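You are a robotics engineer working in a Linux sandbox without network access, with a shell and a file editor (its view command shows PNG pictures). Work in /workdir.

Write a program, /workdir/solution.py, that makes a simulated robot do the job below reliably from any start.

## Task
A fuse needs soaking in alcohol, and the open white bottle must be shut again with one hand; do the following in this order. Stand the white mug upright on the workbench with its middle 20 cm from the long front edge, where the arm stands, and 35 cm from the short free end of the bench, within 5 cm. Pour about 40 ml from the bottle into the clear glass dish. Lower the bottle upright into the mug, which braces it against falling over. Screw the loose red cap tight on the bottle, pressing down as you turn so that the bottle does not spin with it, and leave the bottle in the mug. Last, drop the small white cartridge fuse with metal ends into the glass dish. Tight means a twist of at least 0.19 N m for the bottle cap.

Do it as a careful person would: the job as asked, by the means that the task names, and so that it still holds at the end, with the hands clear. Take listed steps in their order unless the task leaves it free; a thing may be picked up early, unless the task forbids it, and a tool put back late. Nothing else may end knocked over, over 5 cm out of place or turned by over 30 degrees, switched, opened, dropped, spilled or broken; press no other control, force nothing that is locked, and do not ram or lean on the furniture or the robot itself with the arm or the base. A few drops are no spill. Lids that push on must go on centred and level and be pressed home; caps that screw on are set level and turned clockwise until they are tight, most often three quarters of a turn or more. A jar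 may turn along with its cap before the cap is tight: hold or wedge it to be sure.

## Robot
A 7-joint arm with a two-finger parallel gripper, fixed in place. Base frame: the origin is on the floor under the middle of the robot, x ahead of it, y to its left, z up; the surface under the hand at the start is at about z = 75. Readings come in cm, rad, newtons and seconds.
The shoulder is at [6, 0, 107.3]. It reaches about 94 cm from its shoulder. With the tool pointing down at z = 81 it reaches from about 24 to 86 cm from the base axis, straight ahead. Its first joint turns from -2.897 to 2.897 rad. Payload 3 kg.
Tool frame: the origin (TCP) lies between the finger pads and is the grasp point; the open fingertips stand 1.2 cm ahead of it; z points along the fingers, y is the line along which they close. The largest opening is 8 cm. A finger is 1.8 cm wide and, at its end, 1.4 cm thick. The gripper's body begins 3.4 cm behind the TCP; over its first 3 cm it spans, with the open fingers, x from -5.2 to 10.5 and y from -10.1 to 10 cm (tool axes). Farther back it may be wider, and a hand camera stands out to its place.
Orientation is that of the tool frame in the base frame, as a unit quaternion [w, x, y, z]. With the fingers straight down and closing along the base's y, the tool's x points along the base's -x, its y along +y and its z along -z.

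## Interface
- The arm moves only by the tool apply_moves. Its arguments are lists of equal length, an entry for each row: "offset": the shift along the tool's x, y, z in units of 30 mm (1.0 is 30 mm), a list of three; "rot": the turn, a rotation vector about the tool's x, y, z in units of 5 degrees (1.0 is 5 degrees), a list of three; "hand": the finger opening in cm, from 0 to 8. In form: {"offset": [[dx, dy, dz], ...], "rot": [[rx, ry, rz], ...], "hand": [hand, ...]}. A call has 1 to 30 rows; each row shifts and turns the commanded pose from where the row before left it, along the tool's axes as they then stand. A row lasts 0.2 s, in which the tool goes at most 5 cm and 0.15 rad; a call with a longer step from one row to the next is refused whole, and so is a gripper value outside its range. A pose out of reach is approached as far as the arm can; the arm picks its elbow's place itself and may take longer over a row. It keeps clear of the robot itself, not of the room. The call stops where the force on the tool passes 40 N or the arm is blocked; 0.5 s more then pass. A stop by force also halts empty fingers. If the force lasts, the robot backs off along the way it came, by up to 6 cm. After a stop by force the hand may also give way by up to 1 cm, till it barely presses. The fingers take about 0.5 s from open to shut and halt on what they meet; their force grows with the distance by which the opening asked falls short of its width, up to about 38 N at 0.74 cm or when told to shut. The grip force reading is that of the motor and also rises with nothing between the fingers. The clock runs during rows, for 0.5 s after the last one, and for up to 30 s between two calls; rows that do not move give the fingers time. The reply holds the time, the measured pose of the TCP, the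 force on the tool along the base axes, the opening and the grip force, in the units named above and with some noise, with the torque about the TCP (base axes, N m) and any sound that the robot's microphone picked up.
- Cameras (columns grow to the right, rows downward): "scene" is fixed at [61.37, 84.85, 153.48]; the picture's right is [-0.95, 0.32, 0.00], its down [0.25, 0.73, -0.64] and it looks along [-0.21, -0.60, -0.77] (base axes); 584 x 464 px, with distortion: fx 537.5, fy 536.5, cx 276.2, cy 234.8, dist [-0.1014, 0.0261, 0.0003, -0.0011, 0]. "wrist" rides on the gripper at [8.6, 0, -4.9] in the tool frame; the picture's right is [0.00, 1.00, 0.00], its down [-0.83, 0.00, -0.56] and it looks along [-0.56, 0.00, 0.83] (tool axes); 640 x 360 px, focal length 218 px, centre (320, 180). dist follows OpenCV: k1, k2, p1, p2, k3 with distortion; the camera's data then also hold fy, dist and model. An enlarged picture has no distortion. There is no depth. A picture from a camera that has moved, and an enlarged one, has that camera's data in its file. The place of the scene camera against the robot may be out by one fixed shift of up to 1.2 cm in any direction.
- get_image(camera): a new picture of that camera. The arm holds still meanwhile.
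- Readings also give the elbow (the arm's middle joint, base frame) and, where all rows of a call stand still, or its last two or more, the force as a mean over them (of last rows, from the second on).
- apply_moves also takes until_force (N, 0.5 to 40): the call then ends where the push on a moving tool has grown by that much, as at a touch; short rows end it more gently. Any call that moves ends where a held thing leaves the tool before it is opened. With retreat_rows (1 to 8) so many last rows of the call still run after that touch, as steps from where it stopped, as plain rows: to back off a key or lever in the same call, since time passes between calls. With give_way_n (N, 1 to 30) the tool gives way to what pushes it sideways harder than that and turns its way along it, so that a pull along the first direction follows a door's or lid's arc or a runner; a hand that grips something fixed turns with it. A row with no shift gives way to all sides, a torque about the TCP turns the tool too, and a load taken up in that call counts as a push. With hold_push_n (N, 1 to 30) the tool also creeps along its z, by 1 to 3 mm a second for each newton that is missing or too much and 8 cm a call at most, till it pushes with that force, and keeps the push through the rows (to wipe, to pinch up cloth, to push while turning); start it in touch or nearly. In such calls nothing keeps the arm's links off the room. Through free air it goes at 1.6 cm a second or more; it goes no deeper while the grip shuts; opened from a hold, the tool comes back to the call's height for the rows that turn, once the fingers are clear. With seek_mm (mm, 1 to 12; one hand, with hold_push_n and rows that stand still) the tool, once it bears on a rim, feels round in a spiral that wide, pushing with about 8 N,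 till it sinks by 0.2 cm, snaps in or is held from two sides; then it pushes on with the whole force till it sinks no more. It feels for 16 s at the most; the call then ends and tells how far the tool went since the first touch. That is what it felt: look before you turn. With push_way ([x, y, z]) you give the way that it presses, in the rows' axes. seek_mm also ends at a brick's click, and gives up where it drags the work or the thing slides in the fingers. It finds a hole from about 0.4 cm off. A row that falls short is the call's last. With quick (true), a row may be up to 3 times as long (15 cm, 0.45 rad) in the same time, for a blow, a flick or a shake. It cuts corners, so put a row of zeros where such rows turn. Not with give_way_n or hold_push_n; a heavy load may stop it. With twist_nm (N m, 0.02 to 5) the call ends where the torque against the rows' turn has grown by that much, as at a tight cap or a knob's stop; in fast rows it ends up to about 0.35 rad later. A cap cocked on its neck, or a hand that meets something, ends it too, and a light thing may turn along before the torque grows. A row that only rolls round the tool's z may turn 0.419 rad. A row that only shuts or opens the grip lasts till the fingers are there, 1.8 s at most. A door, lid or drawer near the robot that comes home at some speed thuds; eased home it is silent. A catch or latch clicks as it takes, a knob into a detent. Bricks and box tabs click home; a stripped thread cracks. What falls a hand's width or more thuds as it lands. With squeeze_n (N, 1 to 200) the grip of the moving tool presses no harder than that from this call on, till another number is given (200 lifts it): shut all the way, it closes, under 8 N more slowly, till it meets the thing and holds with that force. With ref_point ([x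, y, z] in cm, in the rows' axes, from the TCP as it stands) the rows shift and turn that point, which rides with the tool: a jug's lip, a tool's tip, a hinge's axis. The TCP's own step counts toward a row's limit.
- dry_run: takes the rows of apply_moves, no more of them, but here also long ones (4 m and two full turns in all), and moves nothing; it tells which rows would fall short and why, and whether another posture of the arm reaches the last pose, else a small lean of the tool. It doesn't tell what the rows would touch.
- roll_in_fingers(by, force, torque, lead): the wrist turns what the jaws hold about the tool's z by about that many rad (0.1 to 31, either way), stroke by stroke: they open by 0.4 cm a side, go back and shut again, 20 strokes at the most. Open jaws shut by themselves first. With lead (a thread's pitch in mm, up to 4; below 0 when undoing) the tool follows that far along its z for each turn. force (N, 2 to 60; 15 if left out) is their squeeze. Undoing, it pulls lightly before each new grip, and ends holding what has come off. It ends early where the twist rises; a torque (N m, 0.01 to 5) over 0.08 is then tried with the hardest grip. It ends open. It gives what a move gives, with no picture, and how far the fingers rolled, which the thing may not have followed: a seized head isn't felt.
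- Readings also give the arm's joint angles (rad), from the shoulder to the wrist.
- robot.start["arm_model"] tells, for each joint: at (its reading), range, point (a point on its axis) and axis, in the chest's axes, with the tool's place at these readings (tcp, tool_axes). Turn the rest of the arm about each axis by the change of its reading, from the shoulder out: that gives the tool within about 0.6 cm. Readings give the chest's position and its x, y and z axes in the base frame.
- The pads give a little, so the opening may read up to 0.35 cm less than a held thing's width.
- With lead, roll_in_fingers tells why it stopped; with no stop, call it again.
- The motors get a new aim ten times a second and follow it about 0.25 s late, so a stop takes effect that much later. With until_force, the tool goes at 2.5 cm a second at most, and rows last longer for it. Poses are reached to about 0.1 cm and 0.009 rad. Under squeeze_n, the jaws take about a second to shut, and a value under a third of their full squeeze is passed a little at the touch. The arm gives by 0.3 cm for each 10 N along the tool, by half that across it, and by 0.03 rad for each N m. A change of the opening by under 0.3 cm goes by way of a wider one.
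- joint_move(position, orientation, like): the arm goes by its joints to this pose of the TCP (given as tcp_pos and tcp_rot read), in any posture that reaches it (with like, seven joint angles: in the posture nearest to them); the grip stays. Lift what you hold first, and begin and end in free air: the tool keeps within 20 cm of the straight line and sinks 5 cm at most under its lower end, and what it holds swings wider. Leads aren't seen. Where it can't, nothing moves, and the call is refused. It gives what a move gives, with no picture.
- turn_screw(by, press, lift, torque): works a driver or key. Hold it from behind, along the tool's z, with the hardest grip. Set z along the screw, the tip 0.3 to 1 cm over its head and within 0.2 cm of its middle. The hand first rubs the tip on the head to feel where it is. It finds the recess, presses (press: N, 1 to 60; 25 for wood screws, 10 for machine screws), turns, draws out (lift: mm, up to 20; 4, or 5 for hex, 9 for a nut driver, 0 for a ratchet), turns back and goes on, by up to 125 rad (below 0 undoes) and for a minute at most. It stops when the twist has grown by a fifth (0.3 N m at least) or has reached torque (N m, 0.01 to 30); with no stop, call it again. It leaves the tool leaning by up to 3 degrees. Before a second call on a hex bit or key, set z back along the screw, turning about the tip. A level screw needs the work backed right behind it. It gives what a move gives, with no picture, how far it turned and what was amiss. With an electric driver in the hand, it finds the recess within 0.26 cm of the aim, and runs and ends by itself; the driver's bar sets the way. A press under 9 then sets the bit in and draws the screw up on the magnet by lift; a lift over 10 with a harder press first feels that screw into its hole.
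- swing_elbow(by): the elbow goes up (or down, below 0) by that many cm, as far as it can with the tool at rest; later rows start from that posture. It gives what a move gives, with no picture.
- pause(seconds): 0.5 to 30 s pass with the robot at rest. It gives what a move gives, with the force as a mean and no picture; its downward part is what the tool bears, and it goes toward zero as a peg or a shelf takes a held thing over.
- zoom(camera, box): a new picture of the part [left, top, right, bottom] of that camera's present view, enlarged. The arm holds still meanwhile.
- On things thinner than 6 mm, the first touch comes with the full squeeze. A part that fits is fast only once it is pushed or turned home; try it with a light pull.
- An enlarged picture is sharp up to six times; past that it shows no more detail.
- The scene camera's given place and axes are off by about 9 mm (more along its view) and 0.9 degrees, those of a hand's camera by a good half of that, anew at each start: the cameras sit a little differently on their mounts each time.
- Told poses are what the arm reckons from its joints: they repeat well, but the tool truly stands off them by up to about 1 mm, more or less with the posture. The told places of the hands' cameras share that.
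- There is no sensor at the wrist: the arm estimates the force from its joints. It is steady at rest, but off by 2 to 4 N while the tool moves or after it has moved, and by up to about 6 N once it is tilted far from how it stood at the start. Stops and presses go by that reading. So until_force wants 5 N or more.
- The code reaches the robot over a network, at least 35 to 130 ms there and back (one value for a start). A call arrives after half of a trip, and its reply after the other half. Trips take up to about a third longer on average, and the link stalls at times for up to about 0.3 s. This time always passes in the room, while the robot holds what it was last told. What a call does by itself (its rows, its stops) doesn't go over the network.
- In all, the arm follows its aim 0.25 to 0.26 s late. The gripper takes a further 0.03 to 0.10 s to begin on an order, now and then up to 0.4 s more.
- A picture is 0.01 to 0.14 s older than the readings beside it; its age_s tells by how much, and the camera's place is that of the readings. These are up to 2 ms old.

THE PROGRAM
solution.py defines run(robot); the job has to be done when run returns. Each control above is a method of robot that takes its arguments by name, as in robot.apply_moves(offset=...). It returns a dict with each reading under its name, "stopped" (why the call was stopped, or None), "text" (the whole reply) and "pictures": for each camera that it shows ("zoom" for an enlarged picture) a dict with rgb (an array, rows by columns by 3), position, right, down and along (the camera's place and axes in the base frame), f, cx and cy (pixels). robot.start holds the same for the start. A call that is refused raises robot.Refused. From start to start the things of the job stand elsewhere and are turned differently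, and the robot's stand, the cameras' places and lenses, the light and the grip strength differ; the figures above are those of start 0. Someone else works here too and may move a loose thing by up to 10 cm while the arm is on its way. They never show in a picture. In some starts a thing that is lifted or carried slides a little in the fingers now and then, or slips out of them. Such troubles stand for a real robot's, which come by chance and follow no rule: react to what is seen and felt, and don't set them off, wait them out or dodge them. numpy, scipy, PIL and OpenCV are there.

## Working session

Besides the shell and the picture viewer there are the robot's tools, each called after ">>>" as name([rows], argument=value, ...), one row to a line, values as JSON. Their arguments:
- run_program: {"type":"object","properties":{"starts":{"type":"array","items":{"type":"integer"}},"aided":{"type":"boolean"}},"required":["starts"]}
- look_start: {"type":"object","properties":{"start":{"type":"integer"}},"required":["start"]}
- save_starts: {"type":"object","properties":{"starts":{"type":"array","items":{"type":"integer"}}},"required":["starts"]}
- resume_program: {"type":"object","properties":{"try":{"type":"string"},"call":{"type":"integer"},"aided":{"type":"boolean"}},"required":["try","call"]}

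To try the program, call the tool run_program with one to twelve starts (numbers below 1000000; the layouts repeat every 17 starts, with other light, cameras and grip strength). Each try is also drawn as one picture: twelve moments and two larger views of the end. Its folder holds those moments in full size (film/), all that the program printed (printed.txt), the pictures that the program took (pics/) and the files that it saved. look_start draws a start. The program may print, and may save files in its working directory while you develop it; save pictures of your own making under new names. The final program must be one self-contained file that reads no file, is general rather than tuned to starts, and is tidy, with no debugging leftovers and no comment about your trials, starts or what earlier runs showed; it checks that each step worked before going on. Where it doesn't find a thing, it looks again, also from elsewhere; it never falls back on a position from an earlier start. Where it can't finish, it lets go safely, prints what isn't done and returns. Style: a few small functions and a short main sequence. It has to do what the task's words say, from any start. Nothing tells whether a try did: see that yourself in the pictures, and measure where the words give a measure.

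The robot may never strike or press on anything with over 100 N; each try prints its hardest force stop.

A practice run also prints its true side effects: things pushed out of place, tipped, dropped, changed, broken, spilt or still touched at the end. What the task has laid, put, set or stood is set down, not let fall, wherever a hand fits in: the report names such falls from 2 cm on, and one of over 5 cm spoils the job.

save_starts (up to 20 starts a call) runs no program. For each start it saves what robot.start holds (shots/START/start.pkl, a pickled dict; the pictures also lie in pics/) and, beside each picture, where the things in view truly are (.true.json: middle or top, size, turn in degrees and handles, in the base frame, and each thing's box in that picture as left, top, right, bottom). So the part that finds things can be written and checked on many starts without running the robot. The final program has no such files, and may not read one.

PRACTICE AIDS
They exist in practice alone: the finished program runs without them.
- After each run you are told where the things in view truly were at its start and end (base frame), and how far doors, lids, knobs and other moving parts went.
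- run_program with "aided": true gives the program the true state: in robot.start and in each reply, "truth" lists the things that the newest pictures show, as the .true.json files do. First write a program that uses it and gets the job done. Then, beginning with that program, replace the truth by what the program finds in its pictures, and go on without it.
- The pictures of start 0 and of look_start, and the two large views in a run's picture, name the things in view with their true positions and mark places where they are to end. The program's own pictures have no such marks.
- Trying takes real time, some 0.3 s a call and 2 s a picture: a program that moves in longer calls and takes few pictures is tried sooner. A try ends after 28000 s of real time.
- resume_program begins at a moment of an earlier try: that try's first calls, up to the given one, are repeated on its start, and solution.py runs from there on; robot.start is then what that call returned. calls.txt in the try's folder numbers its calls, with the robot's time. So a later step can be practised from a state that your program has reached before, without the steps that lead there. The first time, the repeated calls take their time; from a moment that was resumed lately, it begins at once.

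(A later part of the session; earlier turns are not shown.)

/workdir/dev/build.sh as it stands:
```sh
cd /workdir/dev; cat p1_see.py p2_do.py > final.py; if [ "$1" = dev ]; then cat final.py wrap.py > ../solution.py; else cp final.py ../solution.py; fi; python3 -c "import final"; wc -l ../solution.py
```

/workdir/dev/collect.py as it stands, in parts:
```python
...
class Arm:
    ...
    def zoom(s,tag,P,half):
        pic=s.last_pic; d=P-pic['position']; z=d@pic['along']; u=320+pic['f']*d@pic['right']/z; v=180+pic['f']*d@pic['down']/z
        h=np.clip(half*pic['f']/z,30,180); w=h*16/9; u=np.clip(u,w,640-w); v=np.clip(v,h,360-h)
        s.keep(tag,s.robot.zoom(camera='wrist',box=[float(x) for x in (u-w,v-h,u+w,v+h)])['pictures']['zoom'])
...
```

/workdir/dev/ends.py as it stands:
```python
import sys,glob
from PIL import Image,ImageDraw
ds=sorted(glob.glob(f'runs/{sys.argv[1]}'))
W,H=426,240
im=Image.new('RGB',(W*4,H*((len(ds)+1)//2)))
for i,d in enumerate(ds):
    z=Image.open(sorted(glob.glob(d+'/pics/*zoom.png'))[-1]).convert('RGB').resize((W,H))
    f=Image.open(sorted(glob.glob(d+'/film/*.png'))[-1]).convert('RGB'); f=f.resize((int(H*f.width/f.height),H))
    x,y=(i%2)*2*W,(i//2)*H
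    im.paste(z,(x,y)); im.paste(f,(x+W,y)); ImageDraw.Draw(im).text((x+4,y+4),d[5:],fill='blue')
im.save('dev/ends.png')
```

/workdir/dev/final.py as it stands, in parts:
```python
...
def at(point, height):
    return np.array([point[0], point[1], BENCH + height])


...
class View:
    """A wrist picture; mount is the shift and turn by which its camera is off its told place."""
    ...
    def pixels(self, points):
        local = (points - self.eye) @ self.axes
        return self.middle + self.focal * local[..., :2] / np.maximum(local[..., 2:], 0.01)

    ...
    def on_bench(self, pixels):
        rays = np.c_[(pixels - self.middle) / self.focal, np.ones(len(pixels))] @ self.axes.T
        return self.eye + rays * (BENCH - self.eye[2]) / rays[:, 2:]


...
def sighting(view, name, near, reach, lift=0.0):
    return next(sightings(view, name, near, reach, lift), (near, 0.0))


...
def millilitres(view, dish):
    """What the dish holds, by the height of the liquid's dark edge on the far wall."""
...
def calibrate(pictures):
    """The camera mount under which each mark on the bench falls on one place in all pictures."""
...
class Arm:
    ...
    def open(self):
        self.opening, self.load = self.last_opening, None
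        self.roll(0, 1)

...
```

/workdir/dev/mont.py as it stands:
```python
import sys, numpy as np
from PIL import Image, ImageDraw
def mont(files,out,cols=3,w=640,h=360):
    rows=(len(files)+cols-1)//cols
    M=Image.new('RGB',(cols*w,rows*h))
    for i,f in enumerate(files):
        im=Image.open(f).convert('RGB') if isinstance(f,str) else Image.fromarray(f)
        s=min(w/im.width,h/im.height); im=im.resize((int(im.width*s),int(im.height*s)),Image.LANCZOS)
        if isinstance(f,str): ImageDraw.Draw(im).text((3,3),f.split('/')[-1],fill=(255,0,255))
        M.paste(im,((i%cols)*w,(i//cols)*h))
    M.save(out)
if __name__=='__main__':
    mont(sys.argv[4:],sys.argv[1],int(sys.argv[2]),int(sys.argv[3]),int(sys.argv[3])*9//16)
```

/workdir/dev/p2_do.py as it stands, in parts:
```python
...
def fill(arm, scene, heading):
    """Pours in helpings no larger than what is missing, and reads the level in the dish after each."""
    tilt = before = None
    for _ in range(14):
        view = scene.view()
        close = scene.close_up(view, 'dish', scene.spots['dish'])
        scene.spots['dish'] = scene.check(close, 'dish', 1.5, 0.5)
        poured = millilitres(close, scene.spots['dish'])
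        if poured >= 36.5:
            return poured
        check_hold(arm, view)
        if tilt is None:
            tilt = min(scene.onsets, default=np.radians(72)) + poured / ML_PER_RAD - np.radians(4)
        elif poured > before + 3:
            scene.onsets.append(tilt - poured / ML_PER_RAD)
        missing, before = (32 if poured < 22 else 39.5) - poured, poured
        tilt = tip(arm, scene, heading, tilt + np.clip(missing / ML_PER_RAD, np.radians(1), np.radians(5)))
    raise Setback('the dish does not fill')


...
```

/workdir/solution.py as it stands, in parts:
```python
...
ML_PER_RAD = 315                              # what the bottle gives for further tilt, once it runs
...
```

View /workdir/dev/ends.png

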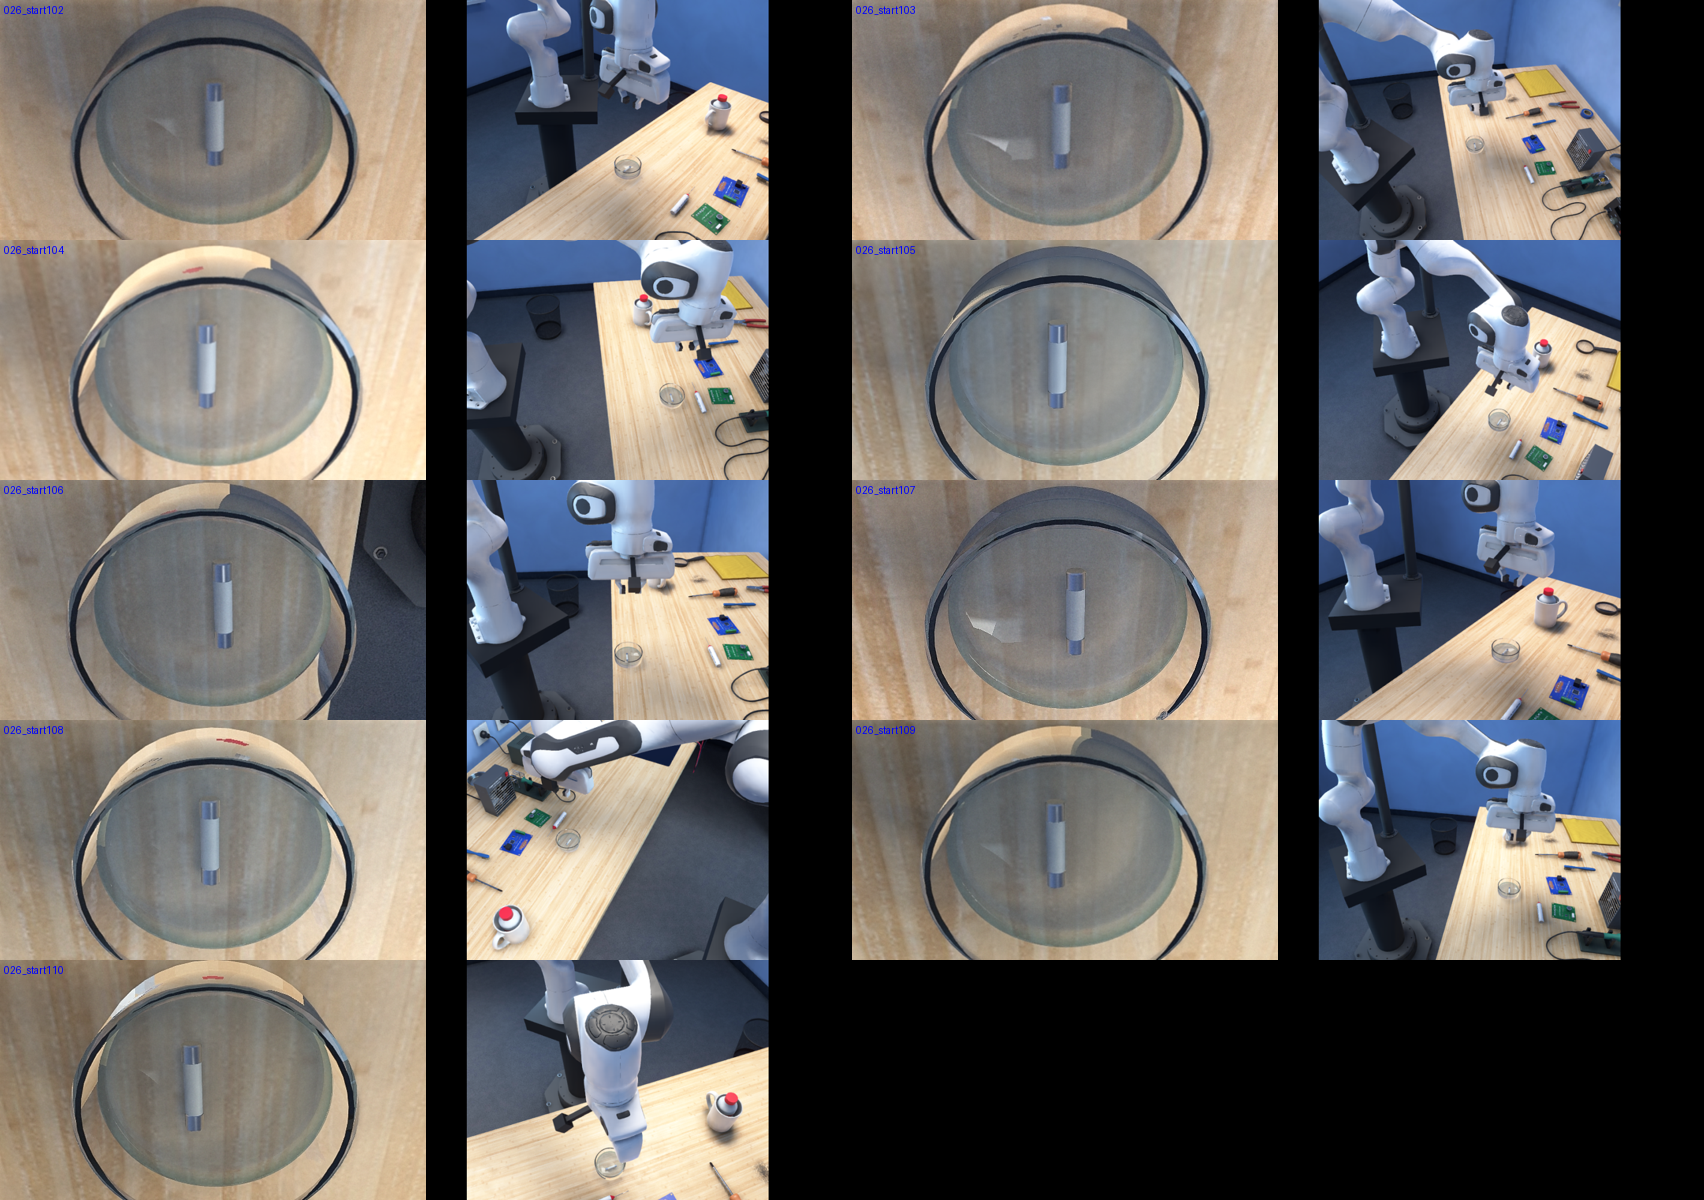

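```bash
cd /workdir/dev; export OMP_NUM_THREADS=1 OPENBLAS_NUM_THREADS=1; cat > lv.py <<'E'
import sys,glob,json,re,numpy as np
from PIL import Image
from final import *
def load(f):
    d=json.load(open(f[:-3]+'json')); d={k:(np.array(v,float) if isinstance(v,list) else v) for k,v in d.items()}
    d['rgb']=np.array(Image.open(f).convert('RGB')); return d
for d in sorted(glob.glob(f'../runs/{sys.argv[1]}')):
    fs=sorted(f for f in glob.glob(d+'/pics/*.png') if 'scene' not in f)
    first=next(i for i,f in enumerate(fs) if 'zoom' in f)
    P=[load(f) for f in fs]; mount=calibrate(P[:first-1])
    last=[p for p,f in zip(P,fs) if 'zoom' in f][-1]; v=View(last,mount)
    dish=sighting(v,'dish',v.on_bench(np.array([[320,180.]]))[0],4)[0]
    o=[];prev=None
    for p,f in zip(P,fs):
        if 'zoom' in f and p['along'][2]>-0.6:
            v=View(p,mount)
            if np.linalg.norm(v.pixels(at(dish,3.2))-(320,180))<150:
                s,z=sighting(v,'dish',dish,1.5)
                if z>.5: o.append('%s:%.1f'%(f[-12:-9],millilitres(v,s)))
    print(d[8:],*o)
E
python3 lv.py '026*'; python3 - <<'E'
import re,glob,numpy as np
for f in sorted(glob.glob('/workdir/runs/02[2-5]*/log.txt')):
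    seq=[]
    for l in open(f):
        if l.startswith('TIP ='): t=float(l[5:])
        elif l.startswith('TIP'): c=float(l.split()[1])
        elif l.startswith('ML'):
            m=float(l[3:])
            if 't' in dir() and t: seq.append((c,t,m)); t=None
        elif l.startswith('PRINT pour'): seq.append(None); t=None
    t=None
    o=['%.1f>%.1f d%.1f/%.1f (%.1f)'%(a[2],b[2],b[0]-a[1],b[1]-a[1],(b[2]-a[2])/max(b[1]-a[1],.01)) for a,b in zip(seq,seq[1:]) if a and b and a[2]>20]
    print(f.split('/')[3],*o,sep=' | ')
E
```

```text
026_start102
026_start103
026_start104
026_start105
026_start106
026_start107
026_start108
026_start109
026_start110
022_start23 | 32.7>38.9 d1.4/1.0 (6.2)
022_start24 | 28.3>42.4 d2.1/2.1 (6.7)
022_start33 | 28.3>36.2 d2.2/1.6 (4.9) | 36.2>45.1 d1.0/1.0 (8.9)
022_start34 | 33.6>40.6 d1.2/1.1 (6.4)
022_start35 | 35.3>40.6 d1.0/0.7 (7.6)
022_start38 | 34.5>40.6 d1.1/0.9 (6.8)
022_start6 | 32.7>38.9 d1.3/1.6 (3.9)
022_start7 | 27.4>38.0 d2.3/1.9 (5.6)
023_start41 | 27.4>41.5 d2.3/1.9 (7.4)
023_start42 | 27.4>38.0 d2.3/2.0 (5.3)
023_start43 | 30.9>42.4 d1.7/1.5 (7.7)
023_start44 | 32.7>44.2 d1.4/1.5 (7.7)
023_start45 | 34.5>38.9 d1.0/0.7 (6.3)
023_start46 | 29.2>40.6 d2.0/1.6 (7.1)
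023_start47
023_start48 | 31.8>39.8 d1.5/1.7 (4.7)
023_start49 | 28.3>36.2 d2.2/2.2 (3.6) | 36.2>43.3 d1.0/1.0 (7.1)
023_start50 | 30.9>31.8 d1.7/1.6 (0.6) | 31.8>39.8 d1.5/1.4 (5.7)
024_start41
024_start53
024_start55
024_start57
024_start60
024_start64
025_start41 | 29.2>39.8 d2.0/1.9 (5.6)
025_start47 | 30.0>38.9 d1.9/1.9 (4.7)
025_start51 | 30.0>41.5 d1.8/1.9 (6.1)
025_start53 | 30.0>39.8 d1.9/1.8 (5.4)
025_start54 | 28.3>36.2 d2.1/2.0 (4.0) | 36.2>38.9 d1.0/1.0 (2.7)
025_start55 | 28.3>45.1 d2.1/2.2 (7.6)
025_start57 | 31.8>38.9 d1.5/1.3 (5.5)
025_start60 | 33.6>44.2 d1.1/1.3 (8.2)
025_start61 | 32.7>42.4 d1.3/1.3 (7.5)
025_start63 | 32.7>41.5 d1.3/1.1 (8.0)
```

```bash
cd /workdir/dev; export OMP_NUM_THREADS=1 OPENBLAS_NUM_THREADS=1; python3 - <<'E'
import json,glob
for n in ('088','098','108','118','128','138'):
    print(n,json.load(open(f'/workdir/runs/026_start107/pics/{n}_zoom.json')))
E
cd ..; python3 dev/mont.py dev/m.png 3 560 runs/026_start107/pics/{088,098,108,118,128,138}_zoom.png
```

```text
088 {'position': [32.17, 48.82, 93.71], 'right': [-0.0582, -0.9983, 0.0057], 'down': [-0.8831, 0.0488, -0.4667], 'along': [0.4656, -0.0322, -0.8844], 'f': 544.0, 'cx': 322.4, 'cy': 287.2, 'age_s': 0.027}
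098 {'position': [32.22, 48.68, 93.7], 'right': [-0.0545, -0.9985, 0.0042], 'down': [-0.8854, 0.0464, -0.4625], 'along': [0.4616, -0.0289, -0.8866], 'f': 542.7, 'cx': 323.4, 'cy': 289.1, 'age_s': 0.044}
108 {'position': [32.27, 48.7, 93.75], 'right': [-0.0548, -0.9985, 0.0018], 'down': [-0.882, 0.0476, -0.4688], 'along': [0.4679, -0.0272, -0.8833], 'f': 544.0, 'cx': 322.7, 'cy': 284.2, 'age_s': 0.017}
118 {'position': [32.37, 48.67, 93.76], 'right': [-0.0628, -0.998, 0.002], 'down': [-0.8874, 0.055, -0.4578], 'along': [0.4568, -0.0306, -0.8891], 'f': 542.7, 'cx': 325.1, 'cy': 288.1, 'age_s': 0.032}
128 {'position': [32.36, 48.64, 93.75], 'right': [-0.06, -0.9982, -0.0003], 'down': [-0.8846, 0.0533, -0.4633], 'along': [0.4625, -0.0275, -0.8862], 'f': 543.2, 'cx': 324.5, 'cy': 286.3, 'age_s': 0.032}
138 {'position': [32.24, 48.69, 93.76], 'right': [-0.0585, -0.9983, -0.0012], 'down': [-0.8836, 0.0524, -0.4653], 'along': [0.4646, -0.0262, -0.8851], 'f': 545.1, 'cx': 321.6, 'cy': 287.1, 'age_s': 0.035}
```

View /workdir/dev/m.png

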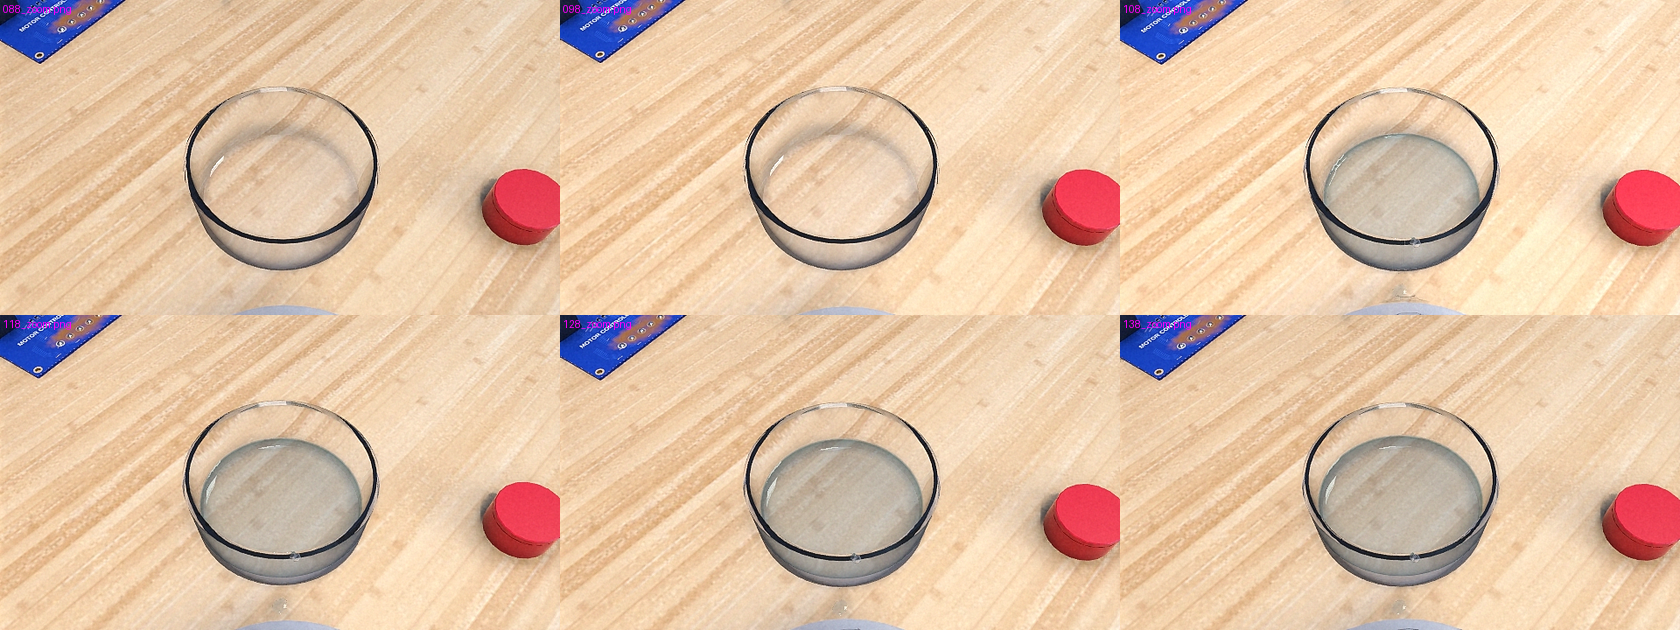

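```bash
cd /workdir/dev; export OMP_NUM_THREADS=1 OPENBLAS_NUM_THREADS=1; sed -i "s/if 'zoom' in f and p\['along'\]\[2\]>-0.6:/if 'zoom' in f and -0.9<p['along'][2]<-0.87 and 92<p['position'][2]<95:/" lv.py; python3 lv.py '026*'; cd ..; python3 - <<'E'
import glob,json,sys
sys.path.insert(0,'dev')
from mont import mont
import numpy as np
from PIL import Image
fs=[]
for d in sorted(glob.glob('runs/026*')):
    z=[f for f in sorted(glob.glob(d+'/pics/*zoom.png')) if (lambda p:-0.9<p['along'][2]<-0.87 and 92<p['position'][2]<95)(json.load(open(f[:-3]+'json')))]
    fs.append(np.array(Image.open(z[-1]).convert('RGB'))[80:360,170:470])
mont(fs,'dev/m.png',5,360,336)
E
```

```text
026_start102 085:0.0 095:0.0 105:8.0 115:33.6 125:41.5
026_start103 101:0.0 111:0.0 121:9.7 131:36.2 141:41.5
026_start104 089:0.0 099:0.0 109:6.2 119:30.0 129:41.5
026_start105 068:0.0 084:0.0 094:0.0 104:12.4 114:32.7 124:38.0
026_start106 127:0.0 137:0.0 147:8.0 157:33.6 167:38.9
026_start107 088:0.0 098:0.0 108:6.2 118:33.6 128:36.2 138:46.8
026_start108 108:0.0 118:0.0 128:11.5 138:28.3 148:43.3
026_start109 092:0.0 108:0.0 118:0.0 128:11.5 138:27.4 148:42.4
026_start110 071:0.0 087:0.0 097:0.0 107:10.6 117:32.7 127:39.8
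```

View /workdir/dev/m.png

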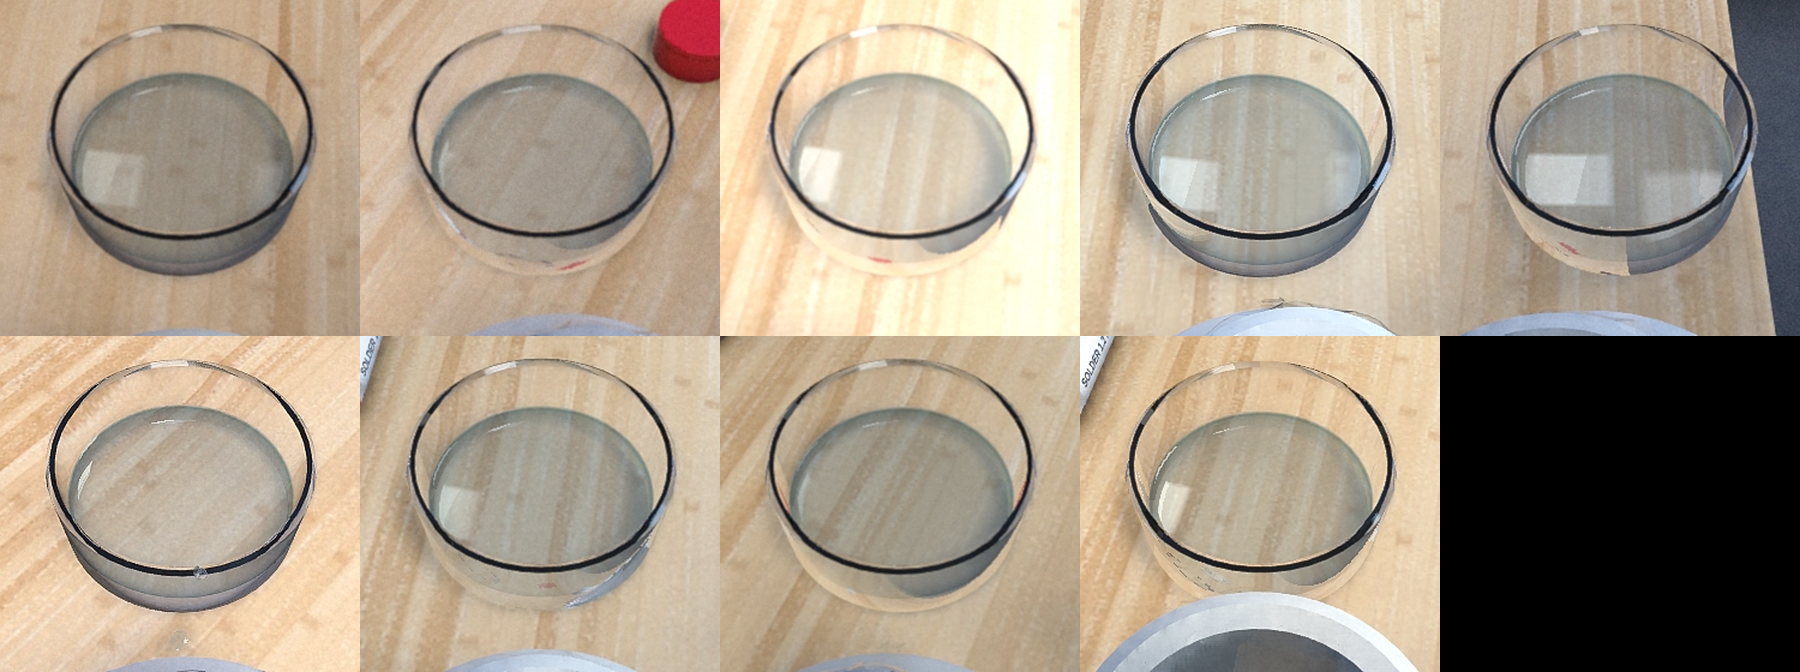

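```bash
cd /workdir; ls runs/026_start108/pics | grep png | sed -n 62,110p | tr '\n' ' '; python3 - <<'E'
import glob,json
for f in sorted(glob.glob('/workdir/runs/026_start108/pics/*wrist.json')):
    n=int(f[-14:-11])
    if 190<n<260: d=json.load(open(f)); print(n,d['position'])
E
```

```text
163_zoom.png 167_wrist.png 168_zoom.png 170_wrist.png 172_wrist.png 175_wrist.png 178_wrist.png 181_wrist.png 183_wrist.png 190_wrist.png 193_wrist.png 194_zoom.png 196_wrist.png 197_zoom.png 198_zoom.png 203_wrist.png 204_zoom.png 206_wrist.png 208_wrist.png 211_wrist.png 217_wrist.png 218_zoom.png 220_wrist.png 221_zoom.png 222_zoom.png 227_wrist.png 228_zoom.png 230_wrist.png 232_wrist.png 235_wrist.png 237_wrist.png 239_wrist.png 240_zoom.png 248_wrist.png 249_zoom.png 253_wrist.png 254_zoom.png 256_wrist.png 258_wrist.png 292_wrist.png 293_zoom.png 294_zoom.png 299_wrist.png 300_zoom.png 302_wrist.png 304_wrist.png 307_wrist.png 309_wrist.png 311_wrist.png 193 [53.92, 20.79, 114.52]
196 [49.47, -4.15, 115.26]
203 [48.78, -6.86, 88.37]
206 [48.71, -7.01, 85.35]
208 [48.71, -6.93, 83.44]
211 [48.73, -6.89, 81.32]
217 [53.91, 20.85, 114.48]
220 [49.52, -4.23, 115.3]
227 [48.54, -7.45, 88.43]
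230 [48.37, -7.48, 85.48]
232 [48.53, -7.51, 83.33]
235 [48.43, -7.55, 81.36]
237 [48.53, -7.63, 100.01]
239 [61.37, 20.06, 99.93]
248 [53.93, 20.8, 114.53]
253 [75.46, 22.73, 100.07]
256 [75.35, 22.84, 96.96]
258 [75.44, 22.78, 94.98]
```

```bash
cd /workdir; python3 dev/mont.py dev/m.png 3 560 runs/026_start108/pics/{198_zoom,204_zoom,211_wrist,221_zoom,228_zoom,235_wrist}.png; sed -n 183,196p runs/026_start108/calls.txt
```

```text
183 282.1 s apply_moves
184 283.8 s joint_move
185 283.9 s get_image
186 283.9 s zoom
187 286.3 s joint_move
188 286.3 s get_image
189 286.4 s zoom
190 286.5 s zoom
191 288.0 s joint_move
192 288.7 s apply_moves
193 295.3 s apply_moves
194 295.3 s get_image
195 295.4 s zoom
196 297.9 s apply_moves
```

View /workdir/dev/m.png

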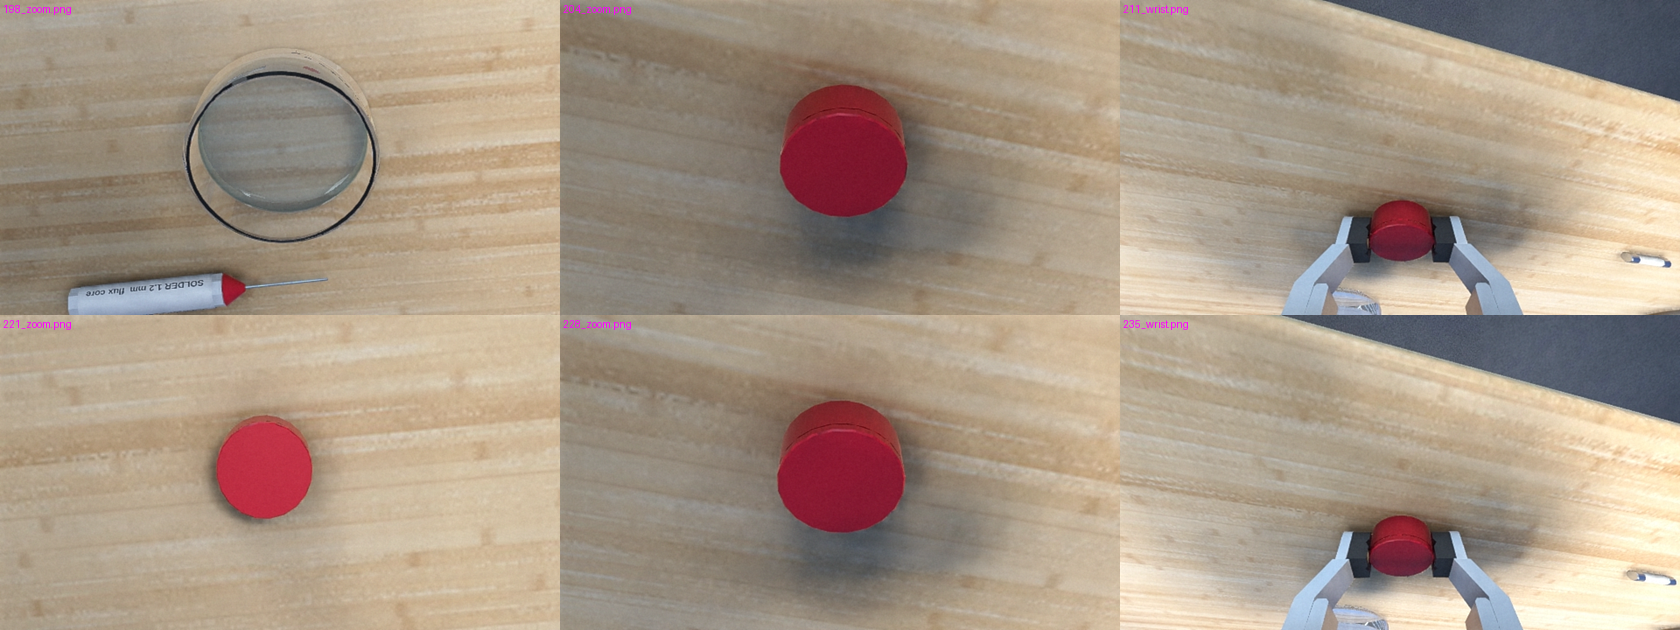

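```bash
cd /workdir/dev; python3 - <<'E'
s=open('p2_do.py').read()
def rep(a,b):
    global s
    assert s.count(a)==1,a
    s=s.replace(a,b)
rep("(32 if poured < 22 else 39.5)","(32 if poured < 22 else 39)")
rep("tilt + np.clip(missing / ML_PER_RAD, np.radians(1), np.radians(5)))","tilt + min(missing / ML_PER_RAD, np.radians(5)))")
open('p2_do.py','w').write(s)
E
sh build.sh; cp ../solution.py final_027.py; diff final_026.py final_027.py
```

```text
864 ../solution.py
738,739c738,739
<         missing, before = (32 if poured < 22 else 39.5) - poured, poured
<         tilt = tip(arm, scene, heading, tilt + np.clip(missing / ML_PER_RAD, np.radians(1), np.radians(5)))
---
>         missing, before = (32 if poured < 22 else 39) - poured, poured
>         tilt = tip(arm, scene, heading, tilt + min(missing / ML_PER_RAD, np.radians(5)))
```

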